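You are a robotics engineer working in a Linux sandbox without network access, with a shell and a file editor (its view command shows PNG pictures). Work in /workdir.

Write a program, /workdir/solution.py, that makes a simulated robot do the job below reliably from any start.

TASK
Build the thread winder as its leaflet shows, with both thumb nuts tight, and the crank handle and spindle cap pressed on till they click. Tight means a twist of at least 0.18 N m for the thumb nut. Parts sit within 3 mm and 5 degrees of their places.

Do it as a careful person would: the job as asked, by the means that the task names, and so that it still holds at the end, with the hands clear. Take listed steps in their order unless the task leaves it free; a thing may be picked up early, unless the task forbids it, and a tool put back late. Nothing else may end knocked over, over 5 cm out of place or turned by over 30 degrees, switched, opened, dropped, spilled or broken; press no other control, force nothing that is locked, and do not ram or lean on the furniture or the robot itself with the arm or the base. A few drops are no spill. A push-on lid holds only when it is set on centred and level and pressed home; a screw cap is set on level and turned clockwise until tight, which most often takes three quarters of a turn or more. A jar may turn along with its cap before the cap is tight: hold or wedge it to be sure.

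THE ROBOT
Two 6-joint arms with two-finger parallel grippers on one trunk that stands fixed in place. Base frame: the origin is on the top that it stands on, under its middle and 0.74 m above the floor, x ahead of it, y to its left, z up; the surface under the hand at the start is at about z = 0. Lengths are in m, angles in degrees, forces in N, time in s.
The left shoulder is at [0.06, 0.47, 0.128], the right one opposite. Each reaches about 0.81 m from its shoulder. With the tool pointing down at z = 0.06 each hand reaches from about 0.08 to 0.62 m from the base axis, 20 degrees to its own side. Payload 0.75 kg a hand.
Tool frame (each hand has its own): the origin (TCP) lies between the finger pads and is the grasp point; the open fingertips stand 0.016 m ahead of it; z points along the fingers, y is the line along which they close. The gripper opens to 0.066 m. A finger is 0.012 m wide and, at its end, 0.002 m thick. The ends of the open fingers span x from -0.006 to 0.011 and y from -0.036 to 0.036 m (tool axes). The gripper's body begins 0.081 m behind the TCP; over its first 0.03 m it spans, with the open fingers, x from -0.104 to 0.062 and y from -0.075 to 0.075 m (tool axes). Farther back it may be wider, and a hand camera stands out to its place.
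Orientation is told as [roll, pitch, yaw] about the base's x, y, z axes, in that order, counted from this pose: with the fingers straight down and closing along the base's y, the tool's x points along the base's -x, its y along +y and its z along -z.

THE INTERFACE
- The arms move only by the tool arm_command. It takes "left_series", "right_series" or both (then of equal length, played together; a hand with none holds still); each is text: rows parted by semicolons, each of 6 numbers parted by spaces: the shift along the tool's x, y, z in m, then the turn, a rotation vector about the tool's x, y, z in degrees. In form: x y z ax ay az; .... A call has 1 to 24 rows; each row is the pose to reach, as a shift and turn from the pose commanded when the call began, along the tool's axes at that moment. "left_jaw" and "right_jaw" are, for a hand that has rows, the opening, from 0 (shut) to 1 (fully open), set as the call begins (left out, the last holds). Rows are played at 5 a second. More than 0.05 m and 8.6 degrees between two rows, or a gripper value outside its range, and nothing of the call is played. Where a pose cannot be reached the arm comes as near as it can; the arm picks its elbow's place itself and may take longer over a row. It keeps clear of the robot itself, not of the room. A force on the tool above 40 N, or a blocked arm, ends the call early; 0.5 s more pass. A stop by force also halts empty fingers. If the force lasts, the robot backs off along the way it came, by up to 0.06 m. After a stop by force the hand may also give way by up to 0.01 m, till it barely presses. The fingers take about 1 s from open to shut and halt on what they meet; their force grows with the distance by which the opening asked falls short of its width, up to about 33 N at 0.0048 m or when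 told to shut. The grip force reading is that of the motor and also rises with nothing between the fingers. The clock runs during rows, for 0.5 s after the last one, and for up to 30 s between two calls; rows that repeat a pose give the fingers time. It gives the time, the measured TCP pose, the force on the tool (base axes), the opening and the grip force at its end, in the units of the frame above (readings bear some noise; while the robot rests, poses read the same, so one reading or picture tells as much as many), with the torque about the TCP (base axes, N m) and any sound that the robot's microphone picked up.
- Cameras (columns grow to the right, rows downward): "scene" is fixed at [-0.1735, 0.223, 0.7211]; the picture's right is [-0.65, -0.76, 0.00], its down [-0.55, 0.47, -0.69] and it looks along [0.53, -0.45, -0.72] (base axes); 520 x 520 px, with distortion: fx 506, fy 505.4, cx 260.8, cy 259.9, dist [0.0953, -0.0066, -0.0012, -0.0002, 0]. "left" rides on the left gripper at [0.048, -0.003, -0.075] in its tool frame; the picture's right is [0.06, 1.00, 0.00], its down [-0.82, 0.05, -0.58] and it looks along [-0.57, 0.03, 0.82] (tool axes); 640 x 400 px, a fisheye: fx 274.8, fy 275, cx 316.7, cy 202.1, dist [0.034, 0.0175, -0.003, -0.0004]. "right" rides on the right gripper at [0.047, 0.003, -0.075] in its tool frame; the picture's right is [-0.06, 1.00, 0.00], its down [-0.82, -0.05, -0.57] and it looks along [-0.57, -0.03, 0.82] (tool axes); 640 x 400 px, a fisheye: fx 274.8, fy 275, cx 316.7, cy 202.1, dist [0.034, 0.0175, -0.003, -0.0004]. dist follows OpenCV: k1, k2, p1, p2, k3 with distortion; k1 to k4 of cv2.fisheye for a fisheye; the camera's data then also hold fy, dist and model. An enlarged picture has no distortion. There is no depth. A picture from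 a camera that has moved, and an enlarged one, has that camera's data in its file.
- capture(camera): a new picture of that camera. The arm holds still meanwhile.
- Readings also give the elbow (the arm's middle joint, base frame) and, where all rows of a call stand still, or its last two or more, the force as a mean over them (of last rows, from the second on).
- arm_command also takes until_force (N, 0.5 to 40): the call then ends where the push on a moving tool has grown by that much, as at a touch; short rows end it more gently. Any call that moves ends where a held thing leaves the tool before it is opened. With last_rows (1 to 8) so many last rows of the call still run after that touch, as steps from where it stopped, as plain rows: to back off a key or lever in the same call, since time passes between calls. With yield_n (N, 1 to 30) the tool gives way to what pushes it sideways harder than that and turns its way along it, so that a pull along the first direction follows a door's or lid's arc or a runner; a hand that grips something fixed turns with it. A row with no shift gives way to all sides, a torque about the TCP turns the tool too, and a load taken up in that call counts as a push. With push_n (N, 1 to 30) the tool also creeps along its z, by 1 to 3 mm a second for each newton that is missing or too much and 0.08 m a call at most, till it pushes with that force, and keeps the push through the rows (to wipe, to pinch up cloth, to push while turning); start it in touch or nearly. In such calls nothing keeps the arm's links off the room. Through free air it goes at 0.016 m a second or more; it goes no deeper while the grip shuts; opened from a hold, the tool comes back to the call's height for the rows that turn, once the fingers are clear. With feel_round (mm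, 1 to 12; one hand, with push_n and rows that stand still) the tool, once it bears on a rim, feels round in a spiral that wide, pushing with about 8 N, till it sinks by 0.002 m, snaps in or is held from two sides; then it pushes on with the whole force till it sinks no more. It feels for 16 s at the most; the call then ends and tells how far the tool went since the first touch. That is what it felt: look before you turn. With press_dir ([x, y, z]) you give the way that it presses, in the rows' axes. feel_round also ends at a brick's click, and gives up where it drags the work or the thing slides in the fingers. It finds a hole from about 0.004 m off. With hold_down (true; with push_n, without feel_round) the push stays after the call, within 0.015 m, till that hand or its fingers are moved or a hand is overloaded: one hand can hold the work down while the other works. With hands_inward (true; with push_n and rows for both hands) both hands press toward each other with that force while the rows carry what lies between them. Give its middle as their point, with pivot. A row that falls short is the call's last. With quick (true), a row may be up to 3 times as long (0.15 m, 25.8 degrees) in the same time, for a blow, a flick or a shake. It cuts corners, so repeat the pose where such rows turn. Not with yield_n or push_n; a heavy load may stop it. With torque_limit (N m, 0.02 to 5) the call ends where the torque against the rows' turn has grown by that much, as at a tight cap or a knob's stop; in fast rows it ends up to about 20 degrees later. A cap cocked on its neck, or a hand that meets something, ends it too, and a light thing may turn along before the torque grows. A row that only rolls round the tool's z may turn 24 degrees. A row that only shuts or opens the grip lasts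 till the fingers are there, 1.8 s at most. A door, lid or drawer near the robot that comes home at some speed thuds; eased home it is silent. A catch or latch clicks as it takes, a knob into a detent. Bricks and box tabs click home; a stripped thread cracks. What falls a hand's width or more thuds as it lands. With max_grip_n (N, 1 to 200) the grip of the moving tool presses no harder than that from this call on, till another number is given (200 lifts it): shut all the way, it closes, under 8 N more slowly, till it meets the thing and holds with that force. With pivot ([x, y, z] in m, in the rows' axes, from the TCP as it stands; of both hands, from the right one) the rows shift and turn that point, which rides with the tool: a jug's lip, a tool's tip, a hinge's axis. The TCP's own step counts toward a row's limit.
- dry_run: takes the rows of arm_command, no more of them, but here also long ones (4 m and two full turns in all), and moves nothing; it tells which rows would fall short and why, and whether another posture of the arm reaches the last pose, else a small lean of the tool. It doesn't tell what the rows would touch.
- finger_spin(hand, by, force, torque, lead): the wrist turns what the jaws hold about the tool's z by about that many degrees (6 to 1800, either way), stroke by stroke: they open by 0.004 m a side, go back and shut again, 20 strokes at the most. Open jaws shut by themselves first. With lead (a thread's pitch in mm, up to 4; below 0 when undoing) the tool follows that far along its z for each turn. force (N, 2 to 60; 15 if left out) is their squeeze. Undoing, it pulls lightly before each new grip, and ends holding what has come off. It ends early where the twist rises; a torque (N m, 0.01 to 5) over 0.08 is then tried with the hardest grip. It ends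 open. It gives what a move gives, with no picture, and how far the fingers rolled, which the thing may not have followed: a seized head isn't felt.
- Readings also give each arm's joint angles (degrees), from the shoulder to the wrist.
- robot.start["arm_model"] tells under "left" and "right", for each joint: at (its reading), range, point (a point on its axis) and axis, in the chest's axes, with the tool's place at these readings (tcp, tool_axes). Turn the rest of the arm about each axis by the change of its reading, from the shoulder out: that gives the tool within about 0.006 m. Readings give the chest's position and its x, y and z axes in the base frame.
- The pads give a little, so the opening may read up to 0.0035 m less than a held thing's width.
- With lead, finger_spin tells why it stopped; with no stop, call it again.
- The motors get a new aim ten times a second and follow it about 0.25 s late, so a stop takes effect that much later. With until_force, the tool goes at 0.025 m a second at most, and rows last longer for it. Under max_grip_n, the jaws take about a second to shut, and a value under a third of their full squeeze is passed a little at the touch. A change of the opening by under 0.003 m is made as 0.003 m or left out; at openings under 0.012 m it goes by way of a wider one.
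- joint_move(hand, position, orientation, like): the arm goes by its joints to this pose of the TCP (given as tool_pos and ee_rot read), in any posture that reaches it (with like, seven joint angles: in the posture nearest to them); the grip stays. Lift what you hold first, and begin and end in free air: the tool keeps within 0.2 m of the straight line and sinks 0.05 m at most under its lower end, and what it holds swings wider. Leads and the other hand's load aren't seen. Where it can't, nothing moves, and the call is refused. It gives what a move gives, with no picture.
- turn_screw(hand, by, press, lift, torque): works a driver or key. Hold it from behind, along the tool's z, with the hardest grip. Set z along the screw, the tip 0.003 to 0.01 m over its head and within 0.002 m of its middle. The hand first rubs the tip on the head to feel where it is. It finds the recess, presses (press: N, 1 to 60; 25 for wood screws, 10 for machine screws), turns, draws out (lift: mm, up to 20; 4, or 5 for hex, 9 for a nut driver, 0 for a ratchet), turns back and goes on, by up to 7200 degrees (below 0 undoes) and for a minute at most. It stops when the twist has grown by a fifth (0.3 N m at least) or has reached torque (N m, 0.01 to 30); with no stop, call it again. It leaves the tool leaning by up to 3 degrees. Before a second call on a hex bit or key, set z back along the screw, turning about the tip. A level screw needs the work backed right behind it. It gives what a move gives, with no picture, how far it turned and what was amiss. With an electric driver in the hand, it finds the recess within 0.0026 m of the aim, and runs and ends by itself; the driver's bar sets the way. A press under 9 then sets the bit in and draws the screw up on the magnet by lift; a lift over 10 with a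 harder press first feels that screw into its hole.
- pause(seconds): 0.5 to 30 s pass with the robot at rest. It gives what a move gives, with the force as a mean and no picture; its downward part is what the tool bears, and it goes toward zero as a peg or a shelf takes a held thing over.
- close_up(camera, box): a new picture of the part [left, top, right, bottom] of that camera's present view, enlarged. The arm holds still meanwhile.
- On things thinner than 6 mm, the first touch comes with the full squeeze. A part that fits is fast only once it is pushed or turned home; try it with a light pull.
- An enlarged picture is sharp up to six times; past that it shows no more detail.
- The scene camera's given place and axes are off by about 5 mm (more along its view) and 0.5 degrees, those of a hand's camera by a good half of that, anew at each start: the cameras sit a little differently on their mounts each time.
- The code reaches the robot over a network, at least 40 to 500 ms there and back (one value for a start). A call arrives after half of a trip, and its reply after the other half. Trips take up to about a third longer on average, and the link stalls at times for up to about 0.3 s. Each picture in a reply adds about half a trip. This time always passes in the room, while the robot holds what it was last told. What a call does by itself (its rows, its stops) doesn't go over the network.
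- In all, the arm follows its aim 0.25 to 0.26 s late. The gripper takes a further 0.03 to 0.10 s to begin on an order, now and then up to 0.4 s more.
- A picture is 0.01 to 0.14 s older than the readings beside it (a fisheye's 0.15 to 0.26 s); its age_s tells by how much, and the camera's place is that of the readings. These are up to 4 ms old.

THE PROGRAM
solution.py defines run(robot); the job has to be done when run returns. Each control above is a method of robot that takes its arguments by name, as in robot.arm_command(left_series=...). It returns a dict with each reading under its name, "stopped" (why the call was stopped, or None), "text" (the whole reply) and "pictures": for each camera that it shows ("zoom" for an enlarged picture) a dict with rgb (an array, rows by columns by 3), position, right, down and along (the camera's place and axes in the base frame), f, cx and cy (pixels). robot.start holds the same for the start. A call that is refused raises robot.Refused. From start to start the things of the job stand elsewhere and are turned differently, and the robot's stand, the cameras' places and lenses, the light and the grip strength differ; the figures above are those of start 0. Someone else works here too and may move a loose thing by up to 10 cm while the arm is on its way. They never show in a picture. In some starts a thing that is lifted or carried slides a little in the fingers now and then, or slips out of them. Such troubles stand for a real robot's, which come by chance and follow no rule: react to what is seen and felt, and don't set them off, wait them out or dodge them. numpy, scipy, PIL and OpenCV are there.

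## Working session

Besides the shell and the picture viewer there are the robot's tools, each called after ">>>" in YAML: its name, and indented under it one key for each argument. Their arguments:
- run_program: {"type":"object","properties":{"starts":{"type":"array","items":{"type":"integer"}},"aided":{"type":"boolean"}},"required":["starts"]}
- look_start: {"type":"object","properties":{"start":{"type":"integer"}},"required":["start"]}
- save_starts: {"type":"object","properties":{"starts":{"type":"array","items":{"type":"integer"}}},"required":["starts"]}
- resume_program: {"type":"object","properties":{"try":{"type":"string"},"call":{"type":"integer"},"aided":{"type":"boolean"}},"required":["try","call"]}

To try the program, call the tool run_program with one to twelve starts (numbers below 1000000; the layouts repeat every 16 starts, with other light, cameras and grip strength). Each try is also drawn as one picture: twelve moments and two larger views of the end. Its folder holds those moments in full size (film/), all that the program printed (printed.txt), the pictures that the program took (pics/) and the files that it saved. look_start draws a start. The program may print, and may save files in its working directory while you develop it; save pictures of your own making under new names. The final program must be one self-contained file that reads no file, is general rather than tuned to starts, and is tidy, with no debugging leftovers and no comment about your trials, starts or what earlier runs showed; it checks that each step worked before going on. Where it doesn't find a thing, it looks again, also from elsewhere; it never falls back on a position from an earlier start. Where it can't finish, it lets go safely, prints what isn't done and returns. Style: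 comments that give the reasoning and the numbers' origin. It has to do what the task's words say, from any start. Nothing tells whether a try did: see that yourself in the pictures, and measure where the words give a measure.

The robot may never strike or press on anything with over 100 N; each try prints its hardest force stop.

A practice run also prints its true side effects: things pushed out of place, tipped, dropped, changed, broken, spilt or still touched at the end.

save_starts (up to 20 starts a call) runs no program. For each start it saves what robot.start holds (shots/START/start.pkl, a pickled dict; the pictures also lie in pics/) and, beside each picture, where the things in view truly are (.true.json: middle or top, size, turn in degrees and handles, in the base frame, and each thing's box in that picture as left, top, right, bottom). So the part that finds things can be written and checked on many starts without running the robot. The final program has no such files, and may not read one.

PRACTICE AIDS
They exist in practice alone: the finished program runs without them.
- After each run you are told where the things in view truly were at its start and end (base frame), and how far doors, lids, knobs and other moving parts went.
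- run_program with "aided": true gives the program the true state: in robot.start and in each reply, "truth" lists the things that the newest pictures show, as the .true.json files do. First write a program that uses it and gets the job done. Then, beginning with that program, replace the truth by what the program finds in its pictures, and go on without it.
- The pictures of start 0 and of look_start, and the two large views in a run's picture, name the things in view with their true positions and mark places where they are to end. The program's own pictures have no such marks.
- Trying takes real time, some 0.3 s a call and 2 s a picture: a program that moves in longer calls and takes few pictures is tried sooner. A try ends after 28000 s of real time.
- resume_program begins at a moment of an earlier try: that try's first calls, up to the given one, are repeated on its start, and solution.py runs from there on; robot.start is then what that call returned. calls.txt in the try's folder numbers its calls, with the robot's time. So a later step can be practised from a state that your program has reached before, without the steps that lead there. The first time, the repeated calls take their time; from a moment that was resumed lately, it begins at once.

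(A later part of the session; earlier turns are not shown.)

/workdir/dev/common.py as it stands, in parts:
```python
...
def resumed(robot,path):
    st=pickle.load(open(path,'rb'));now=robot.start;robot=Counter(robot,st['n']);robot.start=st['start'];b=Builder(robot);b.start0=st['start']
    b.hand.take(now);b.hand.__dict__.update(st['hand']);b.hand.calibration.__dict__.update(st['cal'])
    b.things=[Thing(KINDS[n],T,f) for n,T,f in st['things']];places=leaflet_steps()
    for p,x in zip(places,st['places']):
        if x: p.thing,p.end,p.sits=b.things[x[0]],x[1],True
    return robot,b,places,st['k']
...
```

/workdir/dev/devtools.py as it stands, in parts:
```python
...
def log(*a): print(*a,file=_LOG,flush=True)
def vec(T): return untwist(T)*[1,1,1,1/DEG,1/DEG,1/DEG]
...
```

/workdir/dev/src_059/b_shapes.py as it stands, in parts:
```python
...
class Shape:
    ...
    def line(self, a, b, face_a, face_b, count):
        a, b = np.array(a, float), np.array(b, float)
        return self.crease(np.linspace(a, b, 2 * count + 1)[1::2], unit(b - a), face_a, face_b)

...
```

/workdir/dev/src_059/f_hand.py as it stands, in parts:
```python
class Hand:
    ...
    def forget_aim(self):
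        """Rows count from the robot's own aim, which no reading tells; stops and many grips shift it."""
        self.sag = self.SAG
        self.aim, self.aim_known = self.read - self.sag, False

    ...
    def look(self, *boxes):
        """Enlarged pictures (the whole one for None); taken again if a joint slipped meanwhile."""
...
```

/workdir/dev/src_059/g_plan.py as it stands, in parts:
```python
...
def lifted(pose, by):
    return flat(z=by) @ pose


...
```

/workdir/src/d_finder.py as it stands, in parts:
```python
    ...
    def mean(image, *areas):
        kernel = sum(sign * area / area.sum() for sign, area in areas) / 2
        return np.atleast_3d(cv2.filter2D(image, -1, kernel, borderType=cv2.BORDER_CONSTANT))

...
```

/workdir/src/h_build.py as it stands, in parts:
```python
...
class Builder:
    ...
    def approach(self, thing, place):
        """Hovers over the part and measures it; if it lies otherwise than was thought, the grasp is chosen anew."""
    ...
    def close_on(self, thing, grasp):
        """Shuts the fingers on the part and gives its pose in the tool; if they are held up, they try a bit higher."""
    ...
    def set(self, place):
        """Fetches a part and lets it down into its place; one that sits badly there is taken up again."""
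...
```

```bash
cd /workdir; cat dev/common.py | sed -n 1,19p; cat dev/r1.py; cat build.py; grep -n "=== step 1[01]" runs/063_start221/log.txt; ls dev
```

```text
def save(b,robot,places,k):
    st=dict(things=[(t.kind.name,t.pose,t.fitted) for t in b.things],hand={k:v for k,v in b.hand.__dict__.items() if k in('sag','aim','aim_known','clicks')},cal={k:v for k,v in b.hand.calibration.__dict__.items() if k!='kinematics'},start=b.start0,n=robot.n,k=k,
        places=[(b.things.index(p.thing),p.end) if p.thing in b.things else None for p in places])
    st['start']=dict(st['start'],pictures={'right':dict(st['start']['pictures']['right'],rgb=np.zeros((400,640,1),np.uint8))})
    pickle.dump(st,open('state%s.pkl'%k,'wb'))
    log('=== step',k,places[k].kind.name if k<15 else 'end','call',robot.n,'t',b.hand.reply['time_s'],'cpu %.0f'%time.process_time())
def fresh(robot):
    robot=Counter(robot);b=Builder(robot);b.start0=robot.start
    robot.joint_move(hand='left',position=[0.2,0.4,0.28],orientation=[0,0,0])
    b.calibrate();b.survey()
    return robot,b,leaflet_steps(),0
def resumed(robot,path):
    st=pickle.load(open(path,'rb'));now=robot.start;robot=Counter(robot,st['n']);robot.start=st['start'];b=Builder(robot);b.start0=st['start']
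    b.hand.take(now);b.hand.__dict__.update(st['hand']);b.hand.calibration.__dict__.update(st['cal'])
    b.things=[Thing(KINDS[n],T,f) for n,T,f in st['things']];places=leaflet_steps()
    for p,x in zip(places,st['places']):
        if x: p.thing,p.end,p.sits=b.things[x[0]],x[1],True
    return robot,b,places,st['k']
def run(robot): dev_run(robot)
"""python3 build.py [dev FILE]: joins src/ into solution.py; without 'dev' the lines marked '# dev' are left out."""
import glob,sys
dev=len(sys.argv)>1
text=''.join(open(f).read() for f in sorted(glob.glob('/workdir/src/[a-z]_*.py')))
if dev: text=open('/workdir/dev/devtools.py').read()+text+open('/workdir/dev/common.py').read()+(open(sys.argv[2]).read() if len(sys.argv)>2 else '')
else: text=''.join(l for l in text.splitlines(True) if not l.rstrip().endswith('# dev')).rstrip()+'\n'
open('/workdir/solution.py','w').write(text);compile(text,'solution.py','exec')
1516:=== step 10 cap call 977 t 1941.8 cpu 310
1574:=== step 11 tension disc call 1013 t 2002.1 cpu 318
__pycache__
allsurveys.py
calib.pkl
common.py
devtools.py
e1.py
edit.py
fitarm.py
geo.py
guides.pkl
kin.py
layouts48.pkl
layouts56.pkl
lib0.py
load.py
models0.py
models1.py
nine.py
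nuts.py
par1.pkl
par2.pkl
probe.pkl
probe2.pkl
probe3.pkl
r1.py
r2.py
r3.py
r4.py
r5.py
r6.py
r7.py
r8.py
scenes.py
selfc.py
solution_052.py
solution_059.py
src_046
src_048
src_052
src_058
src_059
stats.py
survey.pkl
surveys.py
util.py
```

```bash
cd /workdir; cat dev/devtools.py | head -60; cat > dev/r9.py <<'EOF'
# experiment: is a cap that clicked early latched?
def tr(b,tag):
    b.hand.look(None)
    log('TRUE',tag,[(t['name'][:10],t['centre'],t.get('foot_top_z')) for t in b.hand.robot.truth if t['name'] in('spindle cap','green spindle gear')],'clicks',b.hand.clicks)
def run(robot):
    robot,b,places,k0=resumed(robot,'/workdir/runs/063_start221/state10.pkl');robot.builder=b
    place=places[10];hand=b.hand;robot.busy='cap'
    hand.forget_aim();c0=hand.clicks
    b.set(place);tr(b,'set')
    log('EARLY',hand.clicks-c0)
    thing=place.thing
    grasp,end=b.approach(thing,place);b.close_on(thing,grasp);tr(b,'gripped')
    p=hand.pose
    for h in (2,4,6,9,14):
        hand.line(lifted(p,h),learn=False);log('lift',h,vec(inv(p)@hand.pose),hand.reply['right_contact_force']);tr(b,'lift %d'%h)
EOF
python3 build.py dev dev/r9.py
```

```text
# development helpers that the built development program gets in front
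import sys,pickle,time,os
sys.path.insert(0,'/workdir')
import numpy as np, cv2
np.set_printoptions(suppress=True,linewidth=220,precision=2)
_LOG=open('log.txt','a');_N=[0]
def log(*a): print(*a,file=_LOG,flush=True)
def vec(T): return untwist(T)*[1,1,1,1/DEG,1/DEG,1/DEG]
def snap(tag,views,items):
    _N[0]+=1;os.makedirs('fits',exist_ok=True)
    for i,view in enumerate(views):
        img=np.ascontiguousarray(view.rgb.copy())
        for it in items:
            P,uv,n=outline(view,it[0],it[1],it[2] if len(it)>2 else ())
            if len(P)==0: continue
            d,c=nearest_edges(view,uv,n,2)
            for u,dd,cc in zip(uv,d,c):
                cv2.circle(img,tuple(int(v) for v in u*16),12,(0,255,0) if abs(dd)<0.8 and cc>0.25 else (255,0,255),-1,cv2.LINE_AA,4)
        cv2.imwrite('fits/%03d_%d_%s.png'%(_N[0],i,tag.replace(' ','_')),img[...,::-1])
    log('    snap',_N[0],tag)
NAMES={'winder base':'base','large red gear':'red gear','white gear':'white gear','green spindle gear':'green gear','bridge plate':'bridge','spacer sleeve':'sleeve','empty yellow core':'core','thread guide':'thread guide','tension disc':'tension disc','teal thread spool':'spool','thumb nut':'thumb nut','crank handle':'crank','spindle cap':'cap'}
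def true_things(truth):
    out=[]
    for t in truth:
        if t['name'] not in NAMES: continue
        k=NAMES[t['name']];T=flat(t['centre'][0]*1000,t['centre'][1]*1000,t['foot_top_z'][0]*1000,t['yaw']*DEG)
        if k=='white gear': T=T@flat(yaw=11.25*DEG)
        if k=='crank': T=T@flat(18.6)
        out.append((k,T))
    return out
class Counter:
    """wraps the robot to count its calls and to log true moves"""
    def __init__(s,robot,n=0): s.__dict__.update(robot=robot,n=n,start=robot.start,Refused=robot.Refused,last={},busy=None,truth=None)
    def __getattr__(s,name):
        f=getattr(s.robot,name)
        def call(**k):
            r=f(**k);s.n+=1
            if r.get('truth'):
                s.truth=r['truth'];groups={}
                for t in r['truth']: groups.setdefault(NAMES.get(t['name'],t['name']),[]).append(np.array(t['centre'])*1000)
                for k_,cs in groups.items():
                    old=s.last.setdefault(k_,[]);free=list(range(len(old)));new=[]
                    for c in cs:
                        near=[i for i in free if norm(c-old[i])<(1.5 if k_=='base' else 4)]
                        if near: free.remove(near[0])
                        else: new.append(c)
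                    for c in new:
                        if len(old)<(2 if k_ in('sleeve','thumb nut','tension disc') else 1): old.append(c);continue
                        if not free: continue
                        i=min(free,key=lambda i:norm(c-old[i]));free.remove(i)
                        if k_!=s.busy or (abs(c[2]-old[i][2])<1.5 and norm(c-old[i])>8 and not s.builder.held): log('  TRUE MOVE',k_,old[i].round(),'->',c.round(),'call',s.n)
                        old[i]=c
            return r
        return call
def extra(reply): return [l for l in reply['text'].split('\n') if not l.startswith(('time_s','left_','right_','chest','right joints allow','truth','stops so far'))]
def slidelog(b):
    t=b.hand.robot.truth
    if not t or not b.held: return
    c=apply(b.hand.pose@b.hold,(0,0,b.held.kind.height/2));T=[x for x in t if NAMES.get(x['name'])==b.held.kind.name]
    if not T: return
```

>>> resume_program:
  try: "063_start221"
  call: 977
  aided: true

```text
start 221: the program ran to its end; ended at 2023 s after 56 calls; force stops 0; side effects: winder keeper is still touched; picture: runs/064_start221/film.png
truly, at the start (base frame, m): winder base middle [0.238, -0.231, 0.033], turned -71.0 degrees; large red gear middle [0.166, 0.026, 0.026], turned -108.0 degrees; white gear middle [0.36, -0.019, 0.006], turned -83.0 degrees; green spindle gear middle [0.474, 0.068, 0.05], turned -108.0 degrees; bridge plate middle [0.39, -0.185, 0.014], turned -90.0 degrees; spacer sleeve middle [0.356, 0.064, 0.009], turned -107.0 degrees; spacer sleeve middle [0.417, -0.026, 0.009], turned -87.0 degrees; empty yellow core middle [0.282, -0.432, 0.031], turned -65.0 degrees; thread guide middle [0.458, -0.405, 0.036], turned -102.0 degrees; tension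 disc middle [0.456, -0.28, 0.005], turned -92.0 degrees; tension disc middle [0.343, -0.469, 0.005], turned -123.0 degrees; teal thread spool middle [0.419, -0.482, 0.046], turned -94.0 degrees; thumb nut middle [0.462, -0.157, 0.007], turned 85.0 degrees; thumb nut middle [0.408, -0.326, 0.007], turned 73.0 degrees; crank handle middle [0.203, -0.469, 0.019], turned -88.0 degrees; spindle cap middle [0.376, -0.415, 0.008], turned 77.0 degrees
truly, at the end (base frame, m): winder base middle [0.237, -0.232, 0.033], turned -71.0 degrees; large red gear middle [0.21, -0.153, 0.044], turned -48.0 degrees; white gear middle [0.23, -0.21, 0.024], turned -150.0 degrees; green spindle gear middle [0.243, -0.251, 0.07], turned -86.0 degrees; bridge plate middle [0.224, -0.193, 0.037], turned -71.0 degrees; spacer sleeve middle [0.193, -0.102, 0.024], turned 152.0 degrees; spacer sleeve middle [0.256, -0.286, 0.024], turned -52.0 degrees; empty yellow core middle [0.243, -0.251, 0.079], turned -31.0 degrees; thread guide middle [0.458, -0.405, 0.036], turned -102.0 degrees; tension disc middle [0.456, -0.28, 0.005], turned -92.0 degrees; tension disc middle [0.343, -0.469, 0.005], turned -123.0 degrees; teal thread spool middle [0.419, -0.482, 0.046], turned -94.0 degrees; thumb nut middle [0.256, -0.286, 0.047], turned 52.0 degrees; thumb nut middle [0.193, -0.102, 0.047], turned 68.0 degrees; crank handle middle [0.205, -0.136, 0.078], turned -72.0 degrees; spindle cap middle [0.242, -0.252, 0.119], turned 141.0 degrees
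```

```bash
cd /workdir; grep -E "TRUE|EARLY|lift|heard|  down" runs/064_start221/log.txt | cut -c1-220
```

```text
    down 8.0 [-1.26  0.52  7.92 -0.09  0.03 -0.18]
    down 3.5 [-0.14  0.59  3.69  0.12 -0.02 -0.05]
    down 0.0 [-0.43  0.28  1.7  -0.   -0.09 -0.03]
  down [-0.23  0.37  1.97 -0.04  0.06 -0.03]
      play 1 t 1985.2 F [1.5, 2.9, 0.9] gap 31.9 off [-0.02 -0.34 -0.02  0.13  0.07 -0.03]  heard: snap
TRUE set [('green spin', [0.244, -0.25, 0.068], [0.018, 0.117]), ('spindle ca', [0.244, -0.25, 0.117], [0.109, 0.124])] clicks 2
EARLY 1
TRUE gripped [('green spin', [0.244, -0.25, 0.068], [0.018, 0.117]), ('spindle ca', [0.243, -0.25, 0.117], [0.109, 0.125])] clicks 2
lift 2 [ 0.7  -0.08 -2.31  0.   -0.1   0.01] [-2.0, -2.6, -0.8]
TRUE lift 2 [('green spin', [0.244, -0.25, 0.07], [0.02, 0.12]), ('spindle ca', [0.243, -0.25, 0.119], [0.112, 0.127])] clicks 2
lift 4 [ 1.12 -0.06 -2.41  0.01  0.1   0.02] [-0.4, -1.1, -2.5]
TRUE lift 4 [('green spin', [0.243, -0.25, 0.07], [0.02, 0.12]), ('spindle ca', [0.243, -0.25, 0.119], [0.112, 0.127])] clicks 2
lift 6 [ 2.   -0.59 -2.73  0.11  0.4   0.04] [0.9, -0.8, -10.8]
TRUE lift 6 [('green spin', [0.243, -0.251, 0.07], [0.02, 0.12]), ('spindle ca', [0.242, -0.251, 0.119], [0.112, 0.127])] clicks 2
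lift 9 [ 3.48 -0.45 -2.93  0.02  0.9   0.06] [4.2, 3.7, -10.8]
TRUE lift 9 [('green spin', [0.242, -0.251, 0.07], [0.019, 0.12]), ('spindle ca', [0.241, -0.253, 0.119], [0.111, 0.127])] clicks 2
lift 14 [ 3.88 -0.42 -5.73  0.03  1.2  -0.01] [2.3, 2.5, -12.4]
TRUE lift 14 [('green spin', [0.243, -0.251, 0.07], [0.02, 0.12]), ('spindle ca', [0.242, -0.252, 0.119], [0.111, 0.127])] clicks 2
```

```bash
cd /workdir; python3 build.py; awk 'length>120' solution.py; python3 /tmp/unused.py; wc -l solution.py; cp solution.py dev/solution_065.py; rm -rf dev/src_065; cp -r src dev/src_065
```

```text
undefined []
unused globals []
1844 solution.py
```

>>> run_program:
  starts: [224,225,226,227,228,229,230,231,232,233,234,235]
  aided: false

```text
start 224: the program ran to its end; ended at 1589 s after 964 calls; force stops 0; side effects: none; picture: runs/065_start224/film.png
truly, at the start (base frame, m): winder base middle [0.246, -0.223, 0.033], turned -101.0 degrees; large red gear middle [0.157, 0.03, 0.026], turned -95.0 degrees; white gear middle [0.327, 0.009, 0.006], turned -65.0 degrees; green spindle gear middle [0.442, 0.055, 0.05], turned -77.0 degrees; bridge plate middle [0.389, -0.218, 0.014], turned -87.0 degrees; spacer sleeve middle [0.363, -0.074, 0.009], turned -73.0 degrees; spacer sleeve middle [0.388, 0.004, 0.009], turned -67.0 degrees; empty yellow core middle [0.266, -0.422, 0.031], turned -99.0 degrees; thread guide middle [0.365, -0.382, 0.036], turned -119.0 degrees; tension disc middle [0.454, -0.262, 0.005], turned -91.0 degrees; tension disc middle [0.375, -0.466, 0.005], turned -123.0 degrees; teal thread spool middle [0.452, -0.486, 0.046], turned -101.0 degrees; thumb nut middle [0.411, -0.051, 0.007], turned 81.0 degrees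; thumb nut middle [0.452, -0.197, 0.007], turned 90.0 degrees; crank handle middle [0.217, -0.508, 0.019], turned -63.0 degrees; spindle cap middle [0.197, -0.446, 0.008], turned 108.0 degrees
truly, at the end (base frame, m): winder base middle [0.246, -0.223, 0.033], turned -101.0 degrees; large red gear middle [0.263, -0.142, 0.044], turned -48.0 degrees; white gear middle [0.251, -0.2, 0.024], turned 157.0 degrees; green spindle gear middle [0.242, -0.242, 0.068], turned -86.0 degrees; bridge plate middle [0.254, -0.183, 0.037], turned -101.0 degrees; spacer sleeve middle [0.274, -0.088, 0.024], turned -56.0 degrees; spacer sleeve middle [0.235, -0.279, 0.024], turned -51.0 degrees; empty yellow core middle [0.242, -0.242, 0.076], turned -66.0 degrees; thread guide middle [0.187, -0.302, 0.052], turned 79.0 degrees; tension disc middle [0.185, -0.345, 0.03], turned 76.0 degrees; tension disc middle [0.185, -0.345, 0.021], turned 75.0 degrees; teal thread spool middle [0.251, -0.35, 0.062], turned -24.0 degrees; thumb nut middle [0.273, -0.088, 0.047], turned -20.0 degrees; thumb nut middle [0.235, -0.279, 0.047], turned -37.0 degrees; crank handle middle [0.266, -0.123, 0.078], turned -101.0 degrees; spindle cap middle [0.242, -0.242, 0.116], turned 142.0 degrees

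start 225: the program ran to its end; ended at 1529 s after 903 calls; force stops 0; side effects: none; picture: runs/065_start225/film.png
truly, at the start (base frame, m): winder base middle [0.232, -0.229, 0.033], turned -86.0 degrees; large red gear middle [0.237, 0.024, 0.026], turned -104.0 degrees; white gear middle [0.374, 0.034, 0.006], turned -97.0 degrees; green spindle gear middle [0.447, 0.041, 0.05], turned -57.0 degrees; bridge plate middle [0.355, -0.206, 0.014], turned -91.0 degrees; spacer sleeve middle [0.372, -0.061, 0.009], turned -96.0 degrees; spacer sleeve middle [0.453, -0.026, 0.009], turned -95.0 degrees; empty yellow core middle [0.388, -0.411, 0.031], turned -66.0 degrees; thread guide middle [0.329, -0.429, 0.036], turned -60.0 degrees; tension disc middle [0.393, -0.352, 0.005], turned -89.0 degrees; tension disc middle [0.439, -0.303, 0.005], turned -105.0 degrees; teal thread spool middle [0.34, -0.535, 0.046], turned -123.0 degrees; thumb nut middle [0.414, -0.104, 0.007], turned 96.0 degrees; thumb nut middle [0.456, -0.207, 0.007], turned 106.0 degrees; crank handle middle [0.115, -0.337, 0.019], turned -62.0 degrees; spindle cap middle [0.262, -0.494, 0.008], turned 117.0 degrees
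truly, at the end (base frame, m): winder base middle [0.232, -0.229, 0.033], turned -86.0 degrees; large red gear middle [0.226, -0.147, 0.044], turned -122.0 degrees; white gear middle [0.23, -0.207, 0.024], turned 128.0 degrees; green spindle gear middle [0.233, -0.249, 0.068], turned -71.0 degrees; bridge plate middle [0.228, -0.191, 0.037], turned -86.0 degrees; spacer sleeve middle [0.236, -0.286, 0.024], turned -80.0 degrees; empty yellow core middle [0.233, -0.249, 0.076], turned -30.0 degrees; thread guide middle [0.197, -0.322, 0.052], turned 95.0 degrees; tension disc middle [0.206, -0.364, 0.021], turned -128.0 degrees; tension disc middle [0.206, -0.363, 0.03], turned 173.0 degrees; teal thread spool middle [0.271, -0.351, 0.062], turned -73.0 degrees; thumb nut middle [0.222, -0.093, 0.047], turned 33.0 degrees; thumb nut middle [0.236, -0.287, 0.047], turned -9.0 degrees; crank handle middle [0.225, -0.129, 0.078], turned -86.0 degrees; spindle cap middle [0.233, -0.249, 0.116], turned 153.0 degrees; wooden rest middle [0.355, -0.206, 0.005], turned -91.0 degrees

start 226: the program ran to its end; ended at 1878 s after 1033 calls; force stops 0; side effects: none; picture: runs/065_start226/film.png
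truly, at the start (base frame, m): winder base middle [0.25, -0.224, 0.033], turned -82.0 degrees; large red gear middle [0.239, 0.011, 0.026], turned -89.0 degrees; white gear middle [0.361, 0.005, 0.006], turned -87.0 degrees; green spindle gear middle [0.431, 0.037, 0.05], turned -97.0 degrees; bridge plate middle [0.381, -0.154, 0.014], turned -91.0 degrees; spacer sleeve middle [0.442, -0.032, 0.009], turned -100.0 degrees; spacer sleeve middle [0.473, -0.086, 0.009], turned -97.0 degrees; empty yellow core middle [0.317, -0.421, 0.031], turned -110.0 degrees; thread guide middle [0.341, -0.495, 0.036], turned -82.0 degrees; tension disc middle [0.395, -0.373, 0.005], turned -95.0 degrees; tension disc middle [0.433, -0.313, 0.005], turned -97.0 degrees; teal thread spool middle [0.464, -0.412, 0.046], turned -82.0 degrees; thumb nut middle [0.468, -0.125, 0.007], turned 88.0 degrees; thumb nut middle [0.457, -0.194, 0.007], turned 104.0 degrees; crank handle middle [0.197, -0.502, 0.019], turned -86.0 degrees; spindle cap middle [0.263, -0.465, 0.008], turned 91.0 degrees
truly, at the end (base frame, m): winder base middle [0.25, -0.224, 0.033], turned -81.0 degrees; large red gear middle [0.238, -0.143, 0.044], turned -104.0 degrees; white gear middle [0.247, -0.202, 0.024], turned 110.0 degrees; green spindle gear middle [0.253, -0.244, 0.068], turned -95.0 degrees; bridge plate middle [0.244, -0.186, 0.037], turned -82.0 degrees; spacer sleeve middle [0.23, -0.089, 0.024], turned 164.0 degrees; spacer sleeve middle [0.259, -0.281, 0.024], turned -90.0 degrees; empty yellow core middle [0.254, -0.244, 0.076], turned -71.0 degrees; thread guide middle [0.222, -0.319, 0.052], turned -80.0 degrees; tension disc middle [0.235, -0.36, 0.021], turned 137.0 degrees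; tension disc middle [0.235, -0.36, 0.03], turned -179.0 degrees; teal thread spool middle [0.298, -0.342, 0.062], turned -13.0 degrees; thumb nut middle [0.259, -0.281, 0.047], turned -20.0 degrees; thumb nut middle [0.23, -0.089, 0.047], turned 58.0 degrees; crank handle middle [0.235, -0.124, 0.078], turned -81.0 degrees; spindle cap middle [0.253, -0.244, 0.116], turned 143.0 degrees

start 227: the program ran to its end; ended at 1654 s after 985 calls; force stops 0; side effects: none; picture: runs/065_start227/film.png
truly, at the start (base frame, m): winder base middle [0.243, -0.222, 0.033], turned -79.0 degrees; large red gear middle [0.212, -0.001, 0.026], turned -92.0 degrees; white gear middle [0.326, 0.007, 0.006], turned -70.0 degrees; green spindle gear middle [0.463, 0.077, 0.05], turned -59.0 degrees; bridge plate middle [0.399, -0.163, 0.014], turned -88.0 degrees; spacer sleeve middle [0.443, 0.008, 0.009], turned -127.0 degrees; spacer sleeve middle [0.478, -0.071, 0.009], turned -88.0 degrees; empty yellow core middle [0.194, -0.469, 0.031], turned -70.0 degrees; thread guide middle [0.409, -0.462, 0.036], turned -76.0 degrees; tension disc middle [0.467, -0.251, 0.005], turned -77.0 degrees; tension disc middle [0.469, -0.402, 0.005], turned -98.0 degrees; teal thread spool middle [0.379, -0.342, 0.046], turned -54.0 degrees; thumb nut middle [0.464, -0.15, 0.007], turned 81.0 degrees; thumb nut middle [0.472, -0.197, 0.007], turned 87.0 degrees; crank handle middle [0.339, -0.505, 0.019], turned -125.0 degrees; spindle cap middle [0.314, -0.43, 0.008], turned 52.0 degrees
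truly, at the end (base frame, m): winder base middle [0.243, -0.222, 0.033], turned -79.0 degrees; large red gear middle [0.228, -0.141, 0.044], turned -102.0 degrees; white gear middle [0.239, -0.2, 0.024], turned 157.0 degrees; green spindle gear middle [0.247, -0.241, 0.068], turned -65.0 degrees; bridge plate middle [0.236, -0.184, 0.037], turned -79.0 degrees; spacer sleeve middle [0.218, -0.087, 0.024], turned 78.0 degrees; spacer sleeve middle [0.254, -0.279, 0.024], turned -6.0 degrees; empty yellow core middle [0.247, -0.241, 0.076], turned -14.0 degrees; thread guide middle [0.219, -0.318, 0.052], turned -79.0 degrees; tension disc middle [0.233, -0.358, 0.021], turned -97.0 degrees; tension disc middle [0.233, -0.358, 0.03], turned 47.0 degrees; teal thread spool middle [0.296, -0.338, 0.062], turned -43.0 degrees; thumb nut middle [0.218, -0.087, 0.047], turned 13.0 degrees; thumb nut middle [0.254, -0.279, 0.047], turned -4.0 degrees; crank handle middle [0.225, -0.123, 0.078], turned -80.0 degrees; spindle cap middle [0.247, -0.241, 0.116], turned 138.0 degrees

start 228: the program ran to its end; ended at 1962 s after 1170 calls; force stops 0; side effects: none; picture: runs/065_start228/film.png
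truly, at the start (base frame, m): winder base middle [0.259, -0.235, 0.033], turned -95.0 degrees; large red gear middle [0.213, -0.01, 0.026], turned -105.0 degrees; white gear middle [0.388, 0.006, 0.006], turned -82.0 degrees; green spindle gear middle [0.469, 0.069, 0.05], turned -88.0 degrees; bridge plate middle [0.389, -0.2, 0.014], turned -86.0 degrees; spacer sleeve middle [0.453, -0.009, 0.009], turned -83.0 degrees; spacer sleeve middle [0.33, -0.028, 0.009], turned -56.0 degrees; empty yellow core middle [0.294, -0.457, 0.031], turned -91.0 degrees; thread guide middle [0.421, -0.404, 0.036], turned -55.0 degrees; tension disc middle [0.374, -0.357, 0.005], turned -105.0 degrees; tension disc middle [0.45, -0.34, 0.005], turned -96.0 degrees; teal thread spool middle [0.401, -0.487, 0.046], turned -80.0 degrees; thumb nut middle [0.453, -0.119, 0.007], turned 92.0 degrees; thumb nut middle [0.462, -0.188, 0.007], turned 88.0 degrees; crank handle middle [0.229, -0.479, 0.019], turned -70.0 degrees; spindle cap middle [0.365, -0.413, 0.008], turned 80.0 degrees
truly, at the end (base frame, m): winder base middle [0.259, -0.235, 0.033], turned -95.0 degrees; large red gear middle [0.266, -0.153, 0.044], turned -114.0 degrees; white gear middle [0.261, -0.213, 0.024], turned 117.0 degrees; green spindle gear middle [0.258, -0.255, 0.068], turned -81.0 degrees; bridge plate middle [0.263, -0.195, 0.037], turned -95.0 degrees; spacer sleeve middle [0.254, -0.293, 0.024], turned -69.0 degrees; spacer sleeve middle [0.271, -0.098, 0.024], turned -31.0 degrees; empty yellow core middle [0.258, -0.255, 0.076], turned -51.0 degrees; thread guide middle [0.21, -0.321, 0.052], turned 85.0 degrees; tension disc middle [0.213, -0.364, 0.021], turned -123.0 degrees; tension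 disc middle [0.213, -0.363, 0.03], turned -9.0 degrees; teal thread spool middle [0.279, -0.361, 0.062], turned -57.0 degrees; thumb nut middle [0.271, -0.099, 0.047], turned -47.0 degrees; thumb nut middle [0.254, -0.293, 0.047], turned -16.0 degrees; crank handle middle [0.268, -0.134, 0.078], turned -96.0 degrees; spindle cap middle [0.258, -0.255, 0.116], turned 108.0 degrees
white gear: the white gear is not where it should be

start 229: the program ran to its end; ended at 1949 s after 1021 calls; force stops 0; side effects: none; picture: runs/065_start229/film.png
truly, at the start (base frame, m): winder base middle [0.238, -0.233, 0.033], turned -95.0 degrees; large red gear middle [0.231, 0.021, 0.026], turned -97.0 degrees; white gear middle [0.389, -0.024, 0.006], turned -114.0 degrees; green spindle gear middle [0.373, 0.077, 0.05], turned -86.0 degrees; bridge plate middle [0.371, -0.196, 0.014], turned -92.0 degrees; spacer sleeve middle [0.461, -0.011, 0.009], turned -93.0 degrees; spacer sleeve middle [0.323, 0.022, 0.009], turned -103.0 degrees; empty yellow core middle [0.255, -0.452, 0.031], turned -92.0 degrees; thread guide middle [0.353, -0.374, 0.036], turned -102.0 degrees; tension disc middle [0.44, -0.289, 0.005], turned -81.0 degrees; tension disc middle [0.383, -0.458, 0.005], turned -112.0 degrees; teal thread spool middle [0.41, -0.403, 0.046], turned -94.0 degrees; thumb nut middle [0.459, -0.131, 0.007], turned 92.0 degrees; thumb nut middle [0.448, -0.219, 0.007], turned 93.0 degrees; crank handle middle [0.186, -0.486, 0.019], turned -117.0 degrees; spindle cap middle [0.299, -0.507, 0.008], turned 79.0 degrees
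truly, at the end (base frame, m): winder base middle [0.238, -0.233, 0.033], turned -95.0 degrees; large red gear middle [0.245, -0.15, 0.044], turned -103.0 degrees; white gear middle [0.24, -0.21, 0.024], turned 96.0 degrees; green spindle gear middle [0.236, -0.252, 0.068], turned -108.0 degrees; bridge plate middle [0.241, -0.192, 0.037], turned -95.0 degrees; spacer sleeve middle [0.233, -0.29, 0.024], turned -30.0 degrees; spacer sleeve middle [0.25, -0.096, 0.024], turned -77.0 degrees; empty yellow core middle [0.237, -0.252, 0.076], turned -36.0 degrees; thread guide middle [0.189, -0.318, 0.052], turned -97.0 degrees; tension disc middle [0.191, -0.361, 0.03], turned 125.0 degrees; tension disc middle [0.191, -0.361, 0.021], turned 155.0 degrees; teal thread spool middle [0.257, -0.358, 0.062], turned -82.0 degrees; thumb nut middle [0.233, -0.29, 0.047], turned -19.0 degrees; thumb nut middle [0.25, -0.096, 0.047], turned -48.0 degrees; crank handle middle [0.247, -0.131, 0.078], turned -95.0 degrees; spindle cap middle [0.236, -0.252, 0.116], turned 151.0 degrees
sleeve: the sleeve has shifted too far in the fingers

start 230: the program ran to its end; ended at 1609 s after 999 calls; force stops 0; side effects: none; picture: runs/065_start230/film.png
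truly, at the start (base frame, m): winder base middle [0.231, -0.204, 0.033], turned -85.0 degrees; large red gear middle [0.151, 0.032, 0.026], turned -123.0 degrees; white gear middle [0.28, 0.025, 0.006], turned -119.0 degrees; green spindle gear middle [0.435, 0.04, 0.05], turned -94.0 degrees; bridge plate middle [0.374, -0.184, 0.014], turned -102.0 degrees; spacer sleeve middle [0.346, 0.045, 0.009], turned -96.0 degrees; spacer sleeve middle [0.431, -0.035, 0.009], turned -112.0 degrees; empty yellow core middle [0.317, -0.399, 0.031], turned -97.0 degrees; thread guide middle [0.338, -0.446, 0.036], turned -77.0 degrees; tension disc middle [0.463, -0.259, 0.005], turned -92.0 degrees; tension disc middle [0.374, -0.392, 0.005], turned -104.0 degrees; teal thread spool middle [0.438, -0.442, 0.046], turned -123.0 degrees; thumb nut middle [0.462, -0.142, 0.007], turned 88.0 degrees; thumb nut middle [0.448, -0.212, 0.007], turned 96.0 degrees; crank handle middle [0.191, -0.436, 0.019], turned -101.0 degrees; spindle cap middle [0.263, -0.438, 0.008], turned 64.0 degrees
truly, at the end (base frame, m): winder base middle [0.231, -0.204, 0.033], turned -85.0 degrees; large red gear middle [0.224, -0.121, 0.044], turned -63.0 degrees; white gear middle [0.229, -0.181, 0.024], turned 83.0 degrees; green spindle gear middle [0.233, -0.223, 0.068], turned -99.0 degrees; bridge plate middle [0.228, -0.165, 0.037], turned -86.0 degrees; spacer sleeve middle [0.22, -0.067, 0.024], turned 123.0 degrees; spacer sleeve middle [0.235, -0.261, 0.024], turned -80.0 degrees; empty yellow core middle [0.233, -0.223, 0.076], turned -18.0 degrees; thread guide middle [0.196, -0.296, 0.052], turned 95.0 degrees; tension disc middle [0.206, -0.338, 0.03], turned 92.0 degrees;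 tension disc middle [0.206, -0.338, 0.021], turned 143.0 degrees; teal thread spool middle [0.271, -0.325, 0.062], turned -88.0 degrees; thumb nut middle [0.236, -0.261, 0.047], turned -6.0 degrees; thumb nut middle [0.22, -0.067, 0.047], turned 53.0 degrees; crank handle middle [0.223, -0.103, 0.078], turned -85.0 degrees; spindle cap middle [0.233, -0.223, 0.116], turned 98.0 degrees
thumb nut: the thumb nut slipped out of the fingers

start 231: the program ran to its end; ended at 1796 s after 1064 calls; force stops 0; side effects: none; picture: runs/065_start231/film.png
truly, at the start (base frame, m): winder base middle [0.221, -0.215, 0.033], turned -75.0 degrees; large red gear middle [0.196, 0.023, 0.026], turned -99.0 degrees; white gear middle [0.336, 0.014, 0.006], turned -100.0 degrees; green spindle gear middle [0.446, 0.085, 0.05], turned -78.0 degrees; bridge plate middle [0.385, -0.201, 0.014], turned -99.0 degrees; spacer sleeve middle [0.433, -0.039, 0.009], turned -102.0 degrees; spacer sleeve middle [0.396, -0.051, 0.009], turned -99.0 degrees; empty yellow core middle [0.414, -0.407, 0.031], turned -93.0 degrees; thread guide middle [0.339, -0.451, 0.036], turned -107.0 degrees; tension disc middle [0.395, -0.347, 0.005], turned -113.0 degrees; tension disc middle [0.463, -0.389, 0.005], turned -82.0 degrees; teal thread spool middle [0.43, -0.474, 0.046], turned -95.0 degrees; thumb nut middle [0.456, -0.149, 0.007], turned 75.0 degrees; thumb nut middle [0.46, -0.207, 0.007], turned 76.0 degrees; crank handle middle [0.226, -0.44, 0.019], turned -76.0 degrees; spindle cap middle [0.296, -0.492, 0.008], turned 86.0 degrees
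truly, at the end (base frame, m): winder base middle [0.221, -0.215, 0.033], turned -75.0 degrees; large red gear middle [0.2, -0.135, 0.044], turned -111.0 degrees; white gear middle [0.216, -0.193, 0.024], turned 116.0 degrees; green spindle gear middle [0.226, -0.234, 0.068], turned -62.0 degrees; bridge plate middle [0.211, -0.176, 0.037], turned -76.0 degrees; spacer sleeve middle [0.235, -0.271, 0.024], turned -76.0 degrees; spacer sleeve middle [0.187, -0.082, 0.024], turned -40.0 degrees; empty yellow core middle [0.226, -0.234, 0.076], turned -109.0 degrees; thread guide middle [0.203, -0.313, 0.052], turned -77.0 degrees; tension disc middle [0.22, -0.351, 0.021], turned -153.0 degrees; tension disc middle [0.22, -0.352, 0.03], turned -173.0 degrees; teal thread spool middle [0.282, -0.327, 0.062], turned -66.0 degrees; thumb nut middle [0.186, -0.082, 0.047], turned -59.0 degrees; thumb nut middle [0.236, -0.271, 0.047], turned -44.0 degrees; crank handle middle [0.196, -0.117, 0.078], turned -77.0 degrees; spindle cap middle [0.226, -0.234, 0.116], turned 84.0 degrees

start 232: the program ran to its end; ended at 1970 s after 980 calls; force stops 0; side effects: none; picture: runs/065_start232/film.png
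truly, at the start (base frame, m): winder base middle [0.238, -0.214, 0.033], turned -70.0 degrees; large red gear middle [0.139, 0.012, 0.026], turned -92.0 degrees; white gear middle [0.302, 0.047, 0.006], turned -60.0 degrees; green spindle gear middle [0.49, 0.042, 0.05], turned -93.0 degrees; bridge plate middle [0.394, -0.193, 0.014], turned -92.0 degrees; spacer sleeve middle [0.395, 0.042, 0.009], turned -117.0 degrees; spacer sleeve middle [0.376, -0.026, 0.009], turned -126.0 degrees; empty yellow core middle [0.37, -0.469, 0.031], turned -71.0 degrees; thread guide middle [0.345, -0.418, 0.036], turned -119.0 degrees; tension disc middle [0.39, -0.357, 0.005], turned -76.0 degrees; tension disc middle [0.457, -0.347, 0.005], turned -89.0 degrees; teal thread spool middle [0.429, -0.468, 0.046], turned -61.0 degrees; thumb nut middle [0.46, -0.132, 0.007], turned 84.0 degrees; thumb nut middle [0.456, -0.232, 0.007], turned 79.0 degrees; crank handle middle [0.211, -0.46, 0.019], turned -52.0 degrees; spindle cap middle [0.388, -0.402, 0.008], turned 85.0 degrees
truly, at the end (base frame, m): winder base middle [0.238, -0.214, 0.033], turned -70.0 degrees; large red gear middle [0.209, -0.136, 0.044], turned -2.0 degrees; white gear middle [0.23, -0.193, 0.024], turned 166.0 degrees; green spindle gear middle [0.245, -0.232, 0.068], turned -56.0 degrees; bridge plate middle [0.224, -0.176, 0.037], turned -70.0 degrees; spacer sleeve middle [0.258, -0.268, 0.024], turned -66.0 degrees; spacer sleeve middle [0.19, -0.085, 0.024], turned -75.0 degrees; empty yellow core middle [0.245, -0.232, 0.076], turned 175.0 degrees; thread guide middle [0.23, -0.313, 0.052], turned 111.0 degrees; tension disc middle [0.25, -0.35, 0.021], turned -100.0 degrees; tension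 disc middle [0.25, -0.35, 0.03], turned 114.0 degrees; teal thread spool middle [0.31, -0.32, 0.062], turned -25.0 degrees; thumb nut middle [0.258, -0.268, 0.047], turned -23.0 degrees; thumb nut middle [0.19, -0.085, 0.047], turned -52.0 degrees; crank handle middle [0.203, -0.119, 0.078], turned -71.0 degrees; spindle cap middle [0.245, -0.232, 0.116], turned 106.0 degrees

start 233: the program ran to its end; ended at 1990 s after 1056 calls; force stops 0; side effects: none; picture: runs/065_start233/film.png
truly, at the start (base frame, m): winder base middle [0.251, -0.213, 0.033], turned -91.0 degrees; large red gear middle [0.217, 0.026, 0.026], turned -108.0 degrees; white gear middle [0.322, 0.019, 0.006], turned -67.0 degrees; green spindle gear middle [0.396, 0.057, 0.05], turned -92.0 degrees; bridge plate middle [0.37, -0.182, 0.014], turned -83.0 degrees; spacer sleeve middle [0.462, -0.019, 0.009], turned -73.0 degrees; spacer sleeve middle [0.459, -0.085, 0.009], turned -85.0 degrees; empty yellow core middle [0.332, -0.475, 0.031], turned -56.0 degrees; thread guide middle [0.352, -0.334, 0.036], turned -81.0 degrees; tension disc middle [0.437, -0.279, 0.005], turned -95.0 degrees; tension disc middle [0.39, -0.448, 0.005], turned -79.0 degrees; teal thread spool middle [0.397, -0.392, 0.046], turned -83.0 degrees; thumb nut middle [0.44, -0.137, 0.007], turned 110.0 degrees; thumb nut middle [0.452, -0.201, 0.007], turned 71.0 degrees; crank handle middle [0.234, -0.471, 0.019], turned -79.0 degrees; spindle cap middle [0.281, -0.5, 0.008], turned 96.0 degrees
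truly, at the end (base frame, m): winder base middle [0.25, -0.213, 0.033], turned -90.0 degrees; large red gear middle [0.251, -0.131, 0.044], turned -113.0 degrees; white gear middle [0.25, -0.191, 0.024], turned 146.0 degrees; green spindle gear middle [0.25, -0.233, 0.068], turned -105.0 degrees; bridge plate middle [0.25, -0.174, 0.037], turned -91.0 degrees; spacer sleeve middle [0.25, -0.271, 0.024], turned 1.0 degrees; spacer sleeve middle [0.251, -0.076, 0.024], turned -176.0 degrees; empty yellow core middle [0.25, -0.233, 0.076], turned -5.0 degrees; thread guide middle [0.207, -0.303, 0.052], turned 90.0 degrees; tension disc middle [0.213, -0.345, 0.03], turned 174.0 degrees; tension disc middle [0.213, -0.345, 0.021], turned -167.0 degrees; teal thread spool middle [0.279, -0.338, 0.062], turned -70.0 degrees; thumb nut middle [0.251, -0.076, 0.047], turned -60.0 degrees; thumb nut middle [0.249, -0.271, 0.047], turned 2.0 degrees; crank handle middle [0.251, -0.112, 0.078], turned -90.0 degrees; spindle cap middle [0.25, -0.233, 0.116], turned 155.0 degrees
tension disc: the tension disc slipped out of the fingers

start 234: the program ran to its end; ended at 1774 s after 988 calls; force stops 0; side effects: none; picture: runs/065_start234/film.png
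truly, at the start (base frame, m): winder base middle [0.267, -0.218, 0.033], turned -83.0 degrees; large red gear middle [0.107, -0.067, 0.026], turned -71.0 degrees; white gear middle [0.369, 0.011, 0.006], turned -101.0 degrees; green spindle gear middle [0.44, 0.088, 0.05], turned -115.0 degrees; bridge plate middle [0.396, -0.193, 0.014], turned -90.0 degrees; spacer sleeve middle [0.441, 0.035, 0.009], turned -100.0 degrees; spacer sleeve middle [0.463, -0.071, 0.009], turned -116.0 degrees; empty yellow core middle [0.303, -0.437, 0.031], turned -66.0 degrees; thread guide middle [0.374, -0.354, 0.036], turned -121.0 degrees; tension disc middle [0.457, -0.261, 0.005], turned -81.0 degrees; tension disc middle [0.441, -0.344, 0.005], turned -55.0 degrees; teal thread spool middle [0.406, -0.513, 0.046], turned -72.0 degrees; thumb nut middle [0.456, -0.133, 0.007], turned 87.0 degrees; thumb nut middle [0.458, -0.192, 0.007], turned 98.0 degrees; crank handle middle [0.201, -0.462, 0.019], turned -123.0 degrees; spindle cap middle [0.259, -0.496, 0.008], turned 102.0 degrees
truly, at the end (base frame, m): winder base middle [0.267, -0.218, 0.033], turned -83.0 degrees; large red gear middle [0.256, -0.135, 0.044], turned 0.0 degrees; white gear middle [0.264, -0.195, 0.024], turned 109.0 degrees; green spindle gear middle [0.269, -0.237, 0.068], turned -129.0 degrees; bridge plate middle [0.261, -0.178, 0.037], turned -83.0 degrees; spacer sleeve middle [0.249, -0.081, 0.024], turned 148.0 degrees; spacer sleeve middle [0.275, -0.274, 0.024], turned -33.0 degrees; empty yellow core middle [0.269, -0.238, 0.076], turned -28.0 degrees; thread guide middle [0.237, -0.312, 0.052], turned 98.0 degrees; tension disc middle [0.249, -0.353, 0.03], turned 123.0 degrees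; tension disc middle [0.249, -0.353, 0.021], turned 119.0 degrees; teal thread spool middle [0.313, -0.337, 0.062], turned -49.0 degrees; thumb nut middle [0.249, -0.082, 0.047], turned -35.0 degrees; thumb nut middle [0.274, -0.275, 0.047], turned -23.0 degrees; crank handle middle [0.254, -0.117, 0.078], turned -84.0 degrees; spindle cap middle [0.269, -0.237, 0.116], turned 155.0 degrees

start 235: the program ran to its end; ended at 1479 s after 922 calls; force stops 0; side effects: none; picture: runs/065_start235/film.png
truly, at the start (base frame, m): winder base middle [0.224, -0.249, 0.033], turned -94.0 degrees; large red gear middle [0.162, -0.01, 0.026], turned -79.0 degrees; white gear middle [0.342, 0.007, 0.006], turned -105.0 degrees; green spindle gear middle [0.454, 0.081, 0.05], turned -82.0 degrees; bridge plate middle [0.366, -0.232, 0.014], turned -94.0 degrees; spacer sleeve middle [0.462, 0.006, 0.009], turned -56.0 degrees; spacer sleeve middle [0.414, -0.066, 0.009], turned -125.0 degrees; empty yellow core middle [0.258, -0.446, 0.031], turned -85.0 degrees; thread guide middle [0.424, -0.389, 0.036], turned -68.0 degrees; tension disc middle [0.446, -0.234, 0.005], turned -105.0 degrees; tension disc middle [0.353, -0.421, 0.005], turned -83.0 degrees; teal thread spool middle [0.334, -0.514, 0.046], turned -81.0 degrees; thumb nut middle [0.332, -0.07, 0.007], turned 98.0 degrees; thumb nut middle [0.429, -0.164, 0.007], turned 98.0 degrees; crank handle middle [0.207, -0.478, 0.019], turned -103.0 degrees; spindle cap middle [0.196, -0.541, 0.008], turned 61.0 degrees
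truly, at the end (base frame, m): winder base middle [0.224, -0.249, 0.033], turned -94.0 degrees; large red gear middle [0.23, -0.166, 0.044], turned -131.0 degrees; white gear middle [0.226, -0.226, 0.024], turned 97.0 degrees; green spindle gear middle [0.223, -0.269, 0.068], turned -79.0 degrees; bridge plate middle [0.227, -0.209, 0.037], turned -94.0 degrees; spacer sleeve middle [0.22, -0.306, 0.024], turned -46.0 degrees; spacer sleeve middle [0.233, -0.112, 0.024], turned -100.0 degrees; empty yellow core middle [0.223, -0.268, 0.076], turned -30.0 degrees; thread guide middle [0.176, -0.335, 0.052], turned 85.0 degrees; tension disc middle [0.179, -0.378, 0.03], turned 160.0 degrees; tension disc middle [0.179, -0.378, 0.021], turned -72.0 degrees; teal thread spool middle [0.245, -0.375, 0.062], turned -40.0 degrees; thumb nut middle [0.234, -0.112, 0.047], turned 71.0 degrees; thumb nut middle [0.22, -0.306, 0.047], turned -17.0 degrees; crank handle middle [0.231, -0.148, 0.078], turned -95.0 degrees; spindle cap middle [0.223, -0.269, 0.116], turned 146.0 degrees
```

```bash
cd /workdir; cat > /tmp/tw.py <<'EOF'
import glob,re,numpy as np
np.set_printoptions(precision=2,suppress=True,linewidth=220)
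rows=[]
for f in sorted(glob.glob('/workdir/runs/0[56]*/log.txt')):
    t=open(f).read();grip=[float(x) for x in re.findall(r'gripped \S+ (\S+)',t)]
    cur=[]
    for l in t.split('\n'):
        s=l.split()
        if s[:1]==['stroke']: cur=[]
        if s[:1]==['twist']: cur.append((int(s[1]),float(s[2])))
        if s[:1]==['tight']:
            a=np.array(cur);r=a[:,1]-np.median(a[:,1]);top=np.sort(r[-16:])[::-1]
            rows.append((top[:2].mean(),top[0],np.median(grip),f.split('/')[-2],int(a[-1,0]),r[-16:]))
rows.sort(key=lambda r:r[0])
print(len(rows),np.percentile([r[1] for r in rows],[0,5,25,50,75,100]))
for r in rows[:8]: print('%.2f %.2f grip %.0f'%r[:3],*r[3:])
print(np.corrcoef([r[1] for r in rows],[r[2] for r in rows])[0,1], min(r[2] for r in rows), max(r[2] for r in rows))
EOF
python3 /tmp/tw.py
```

```text
Traceback (most recent call last):
  File "/tmp/tw.py", line 5, in <module>
    t=open(f).read();grip=[float(x) for x in re.findall(r'gripped \S+ (\S+)',t)]
                           ~~~~~^^^
ValueError: could not convert string to float: "spin',"
```

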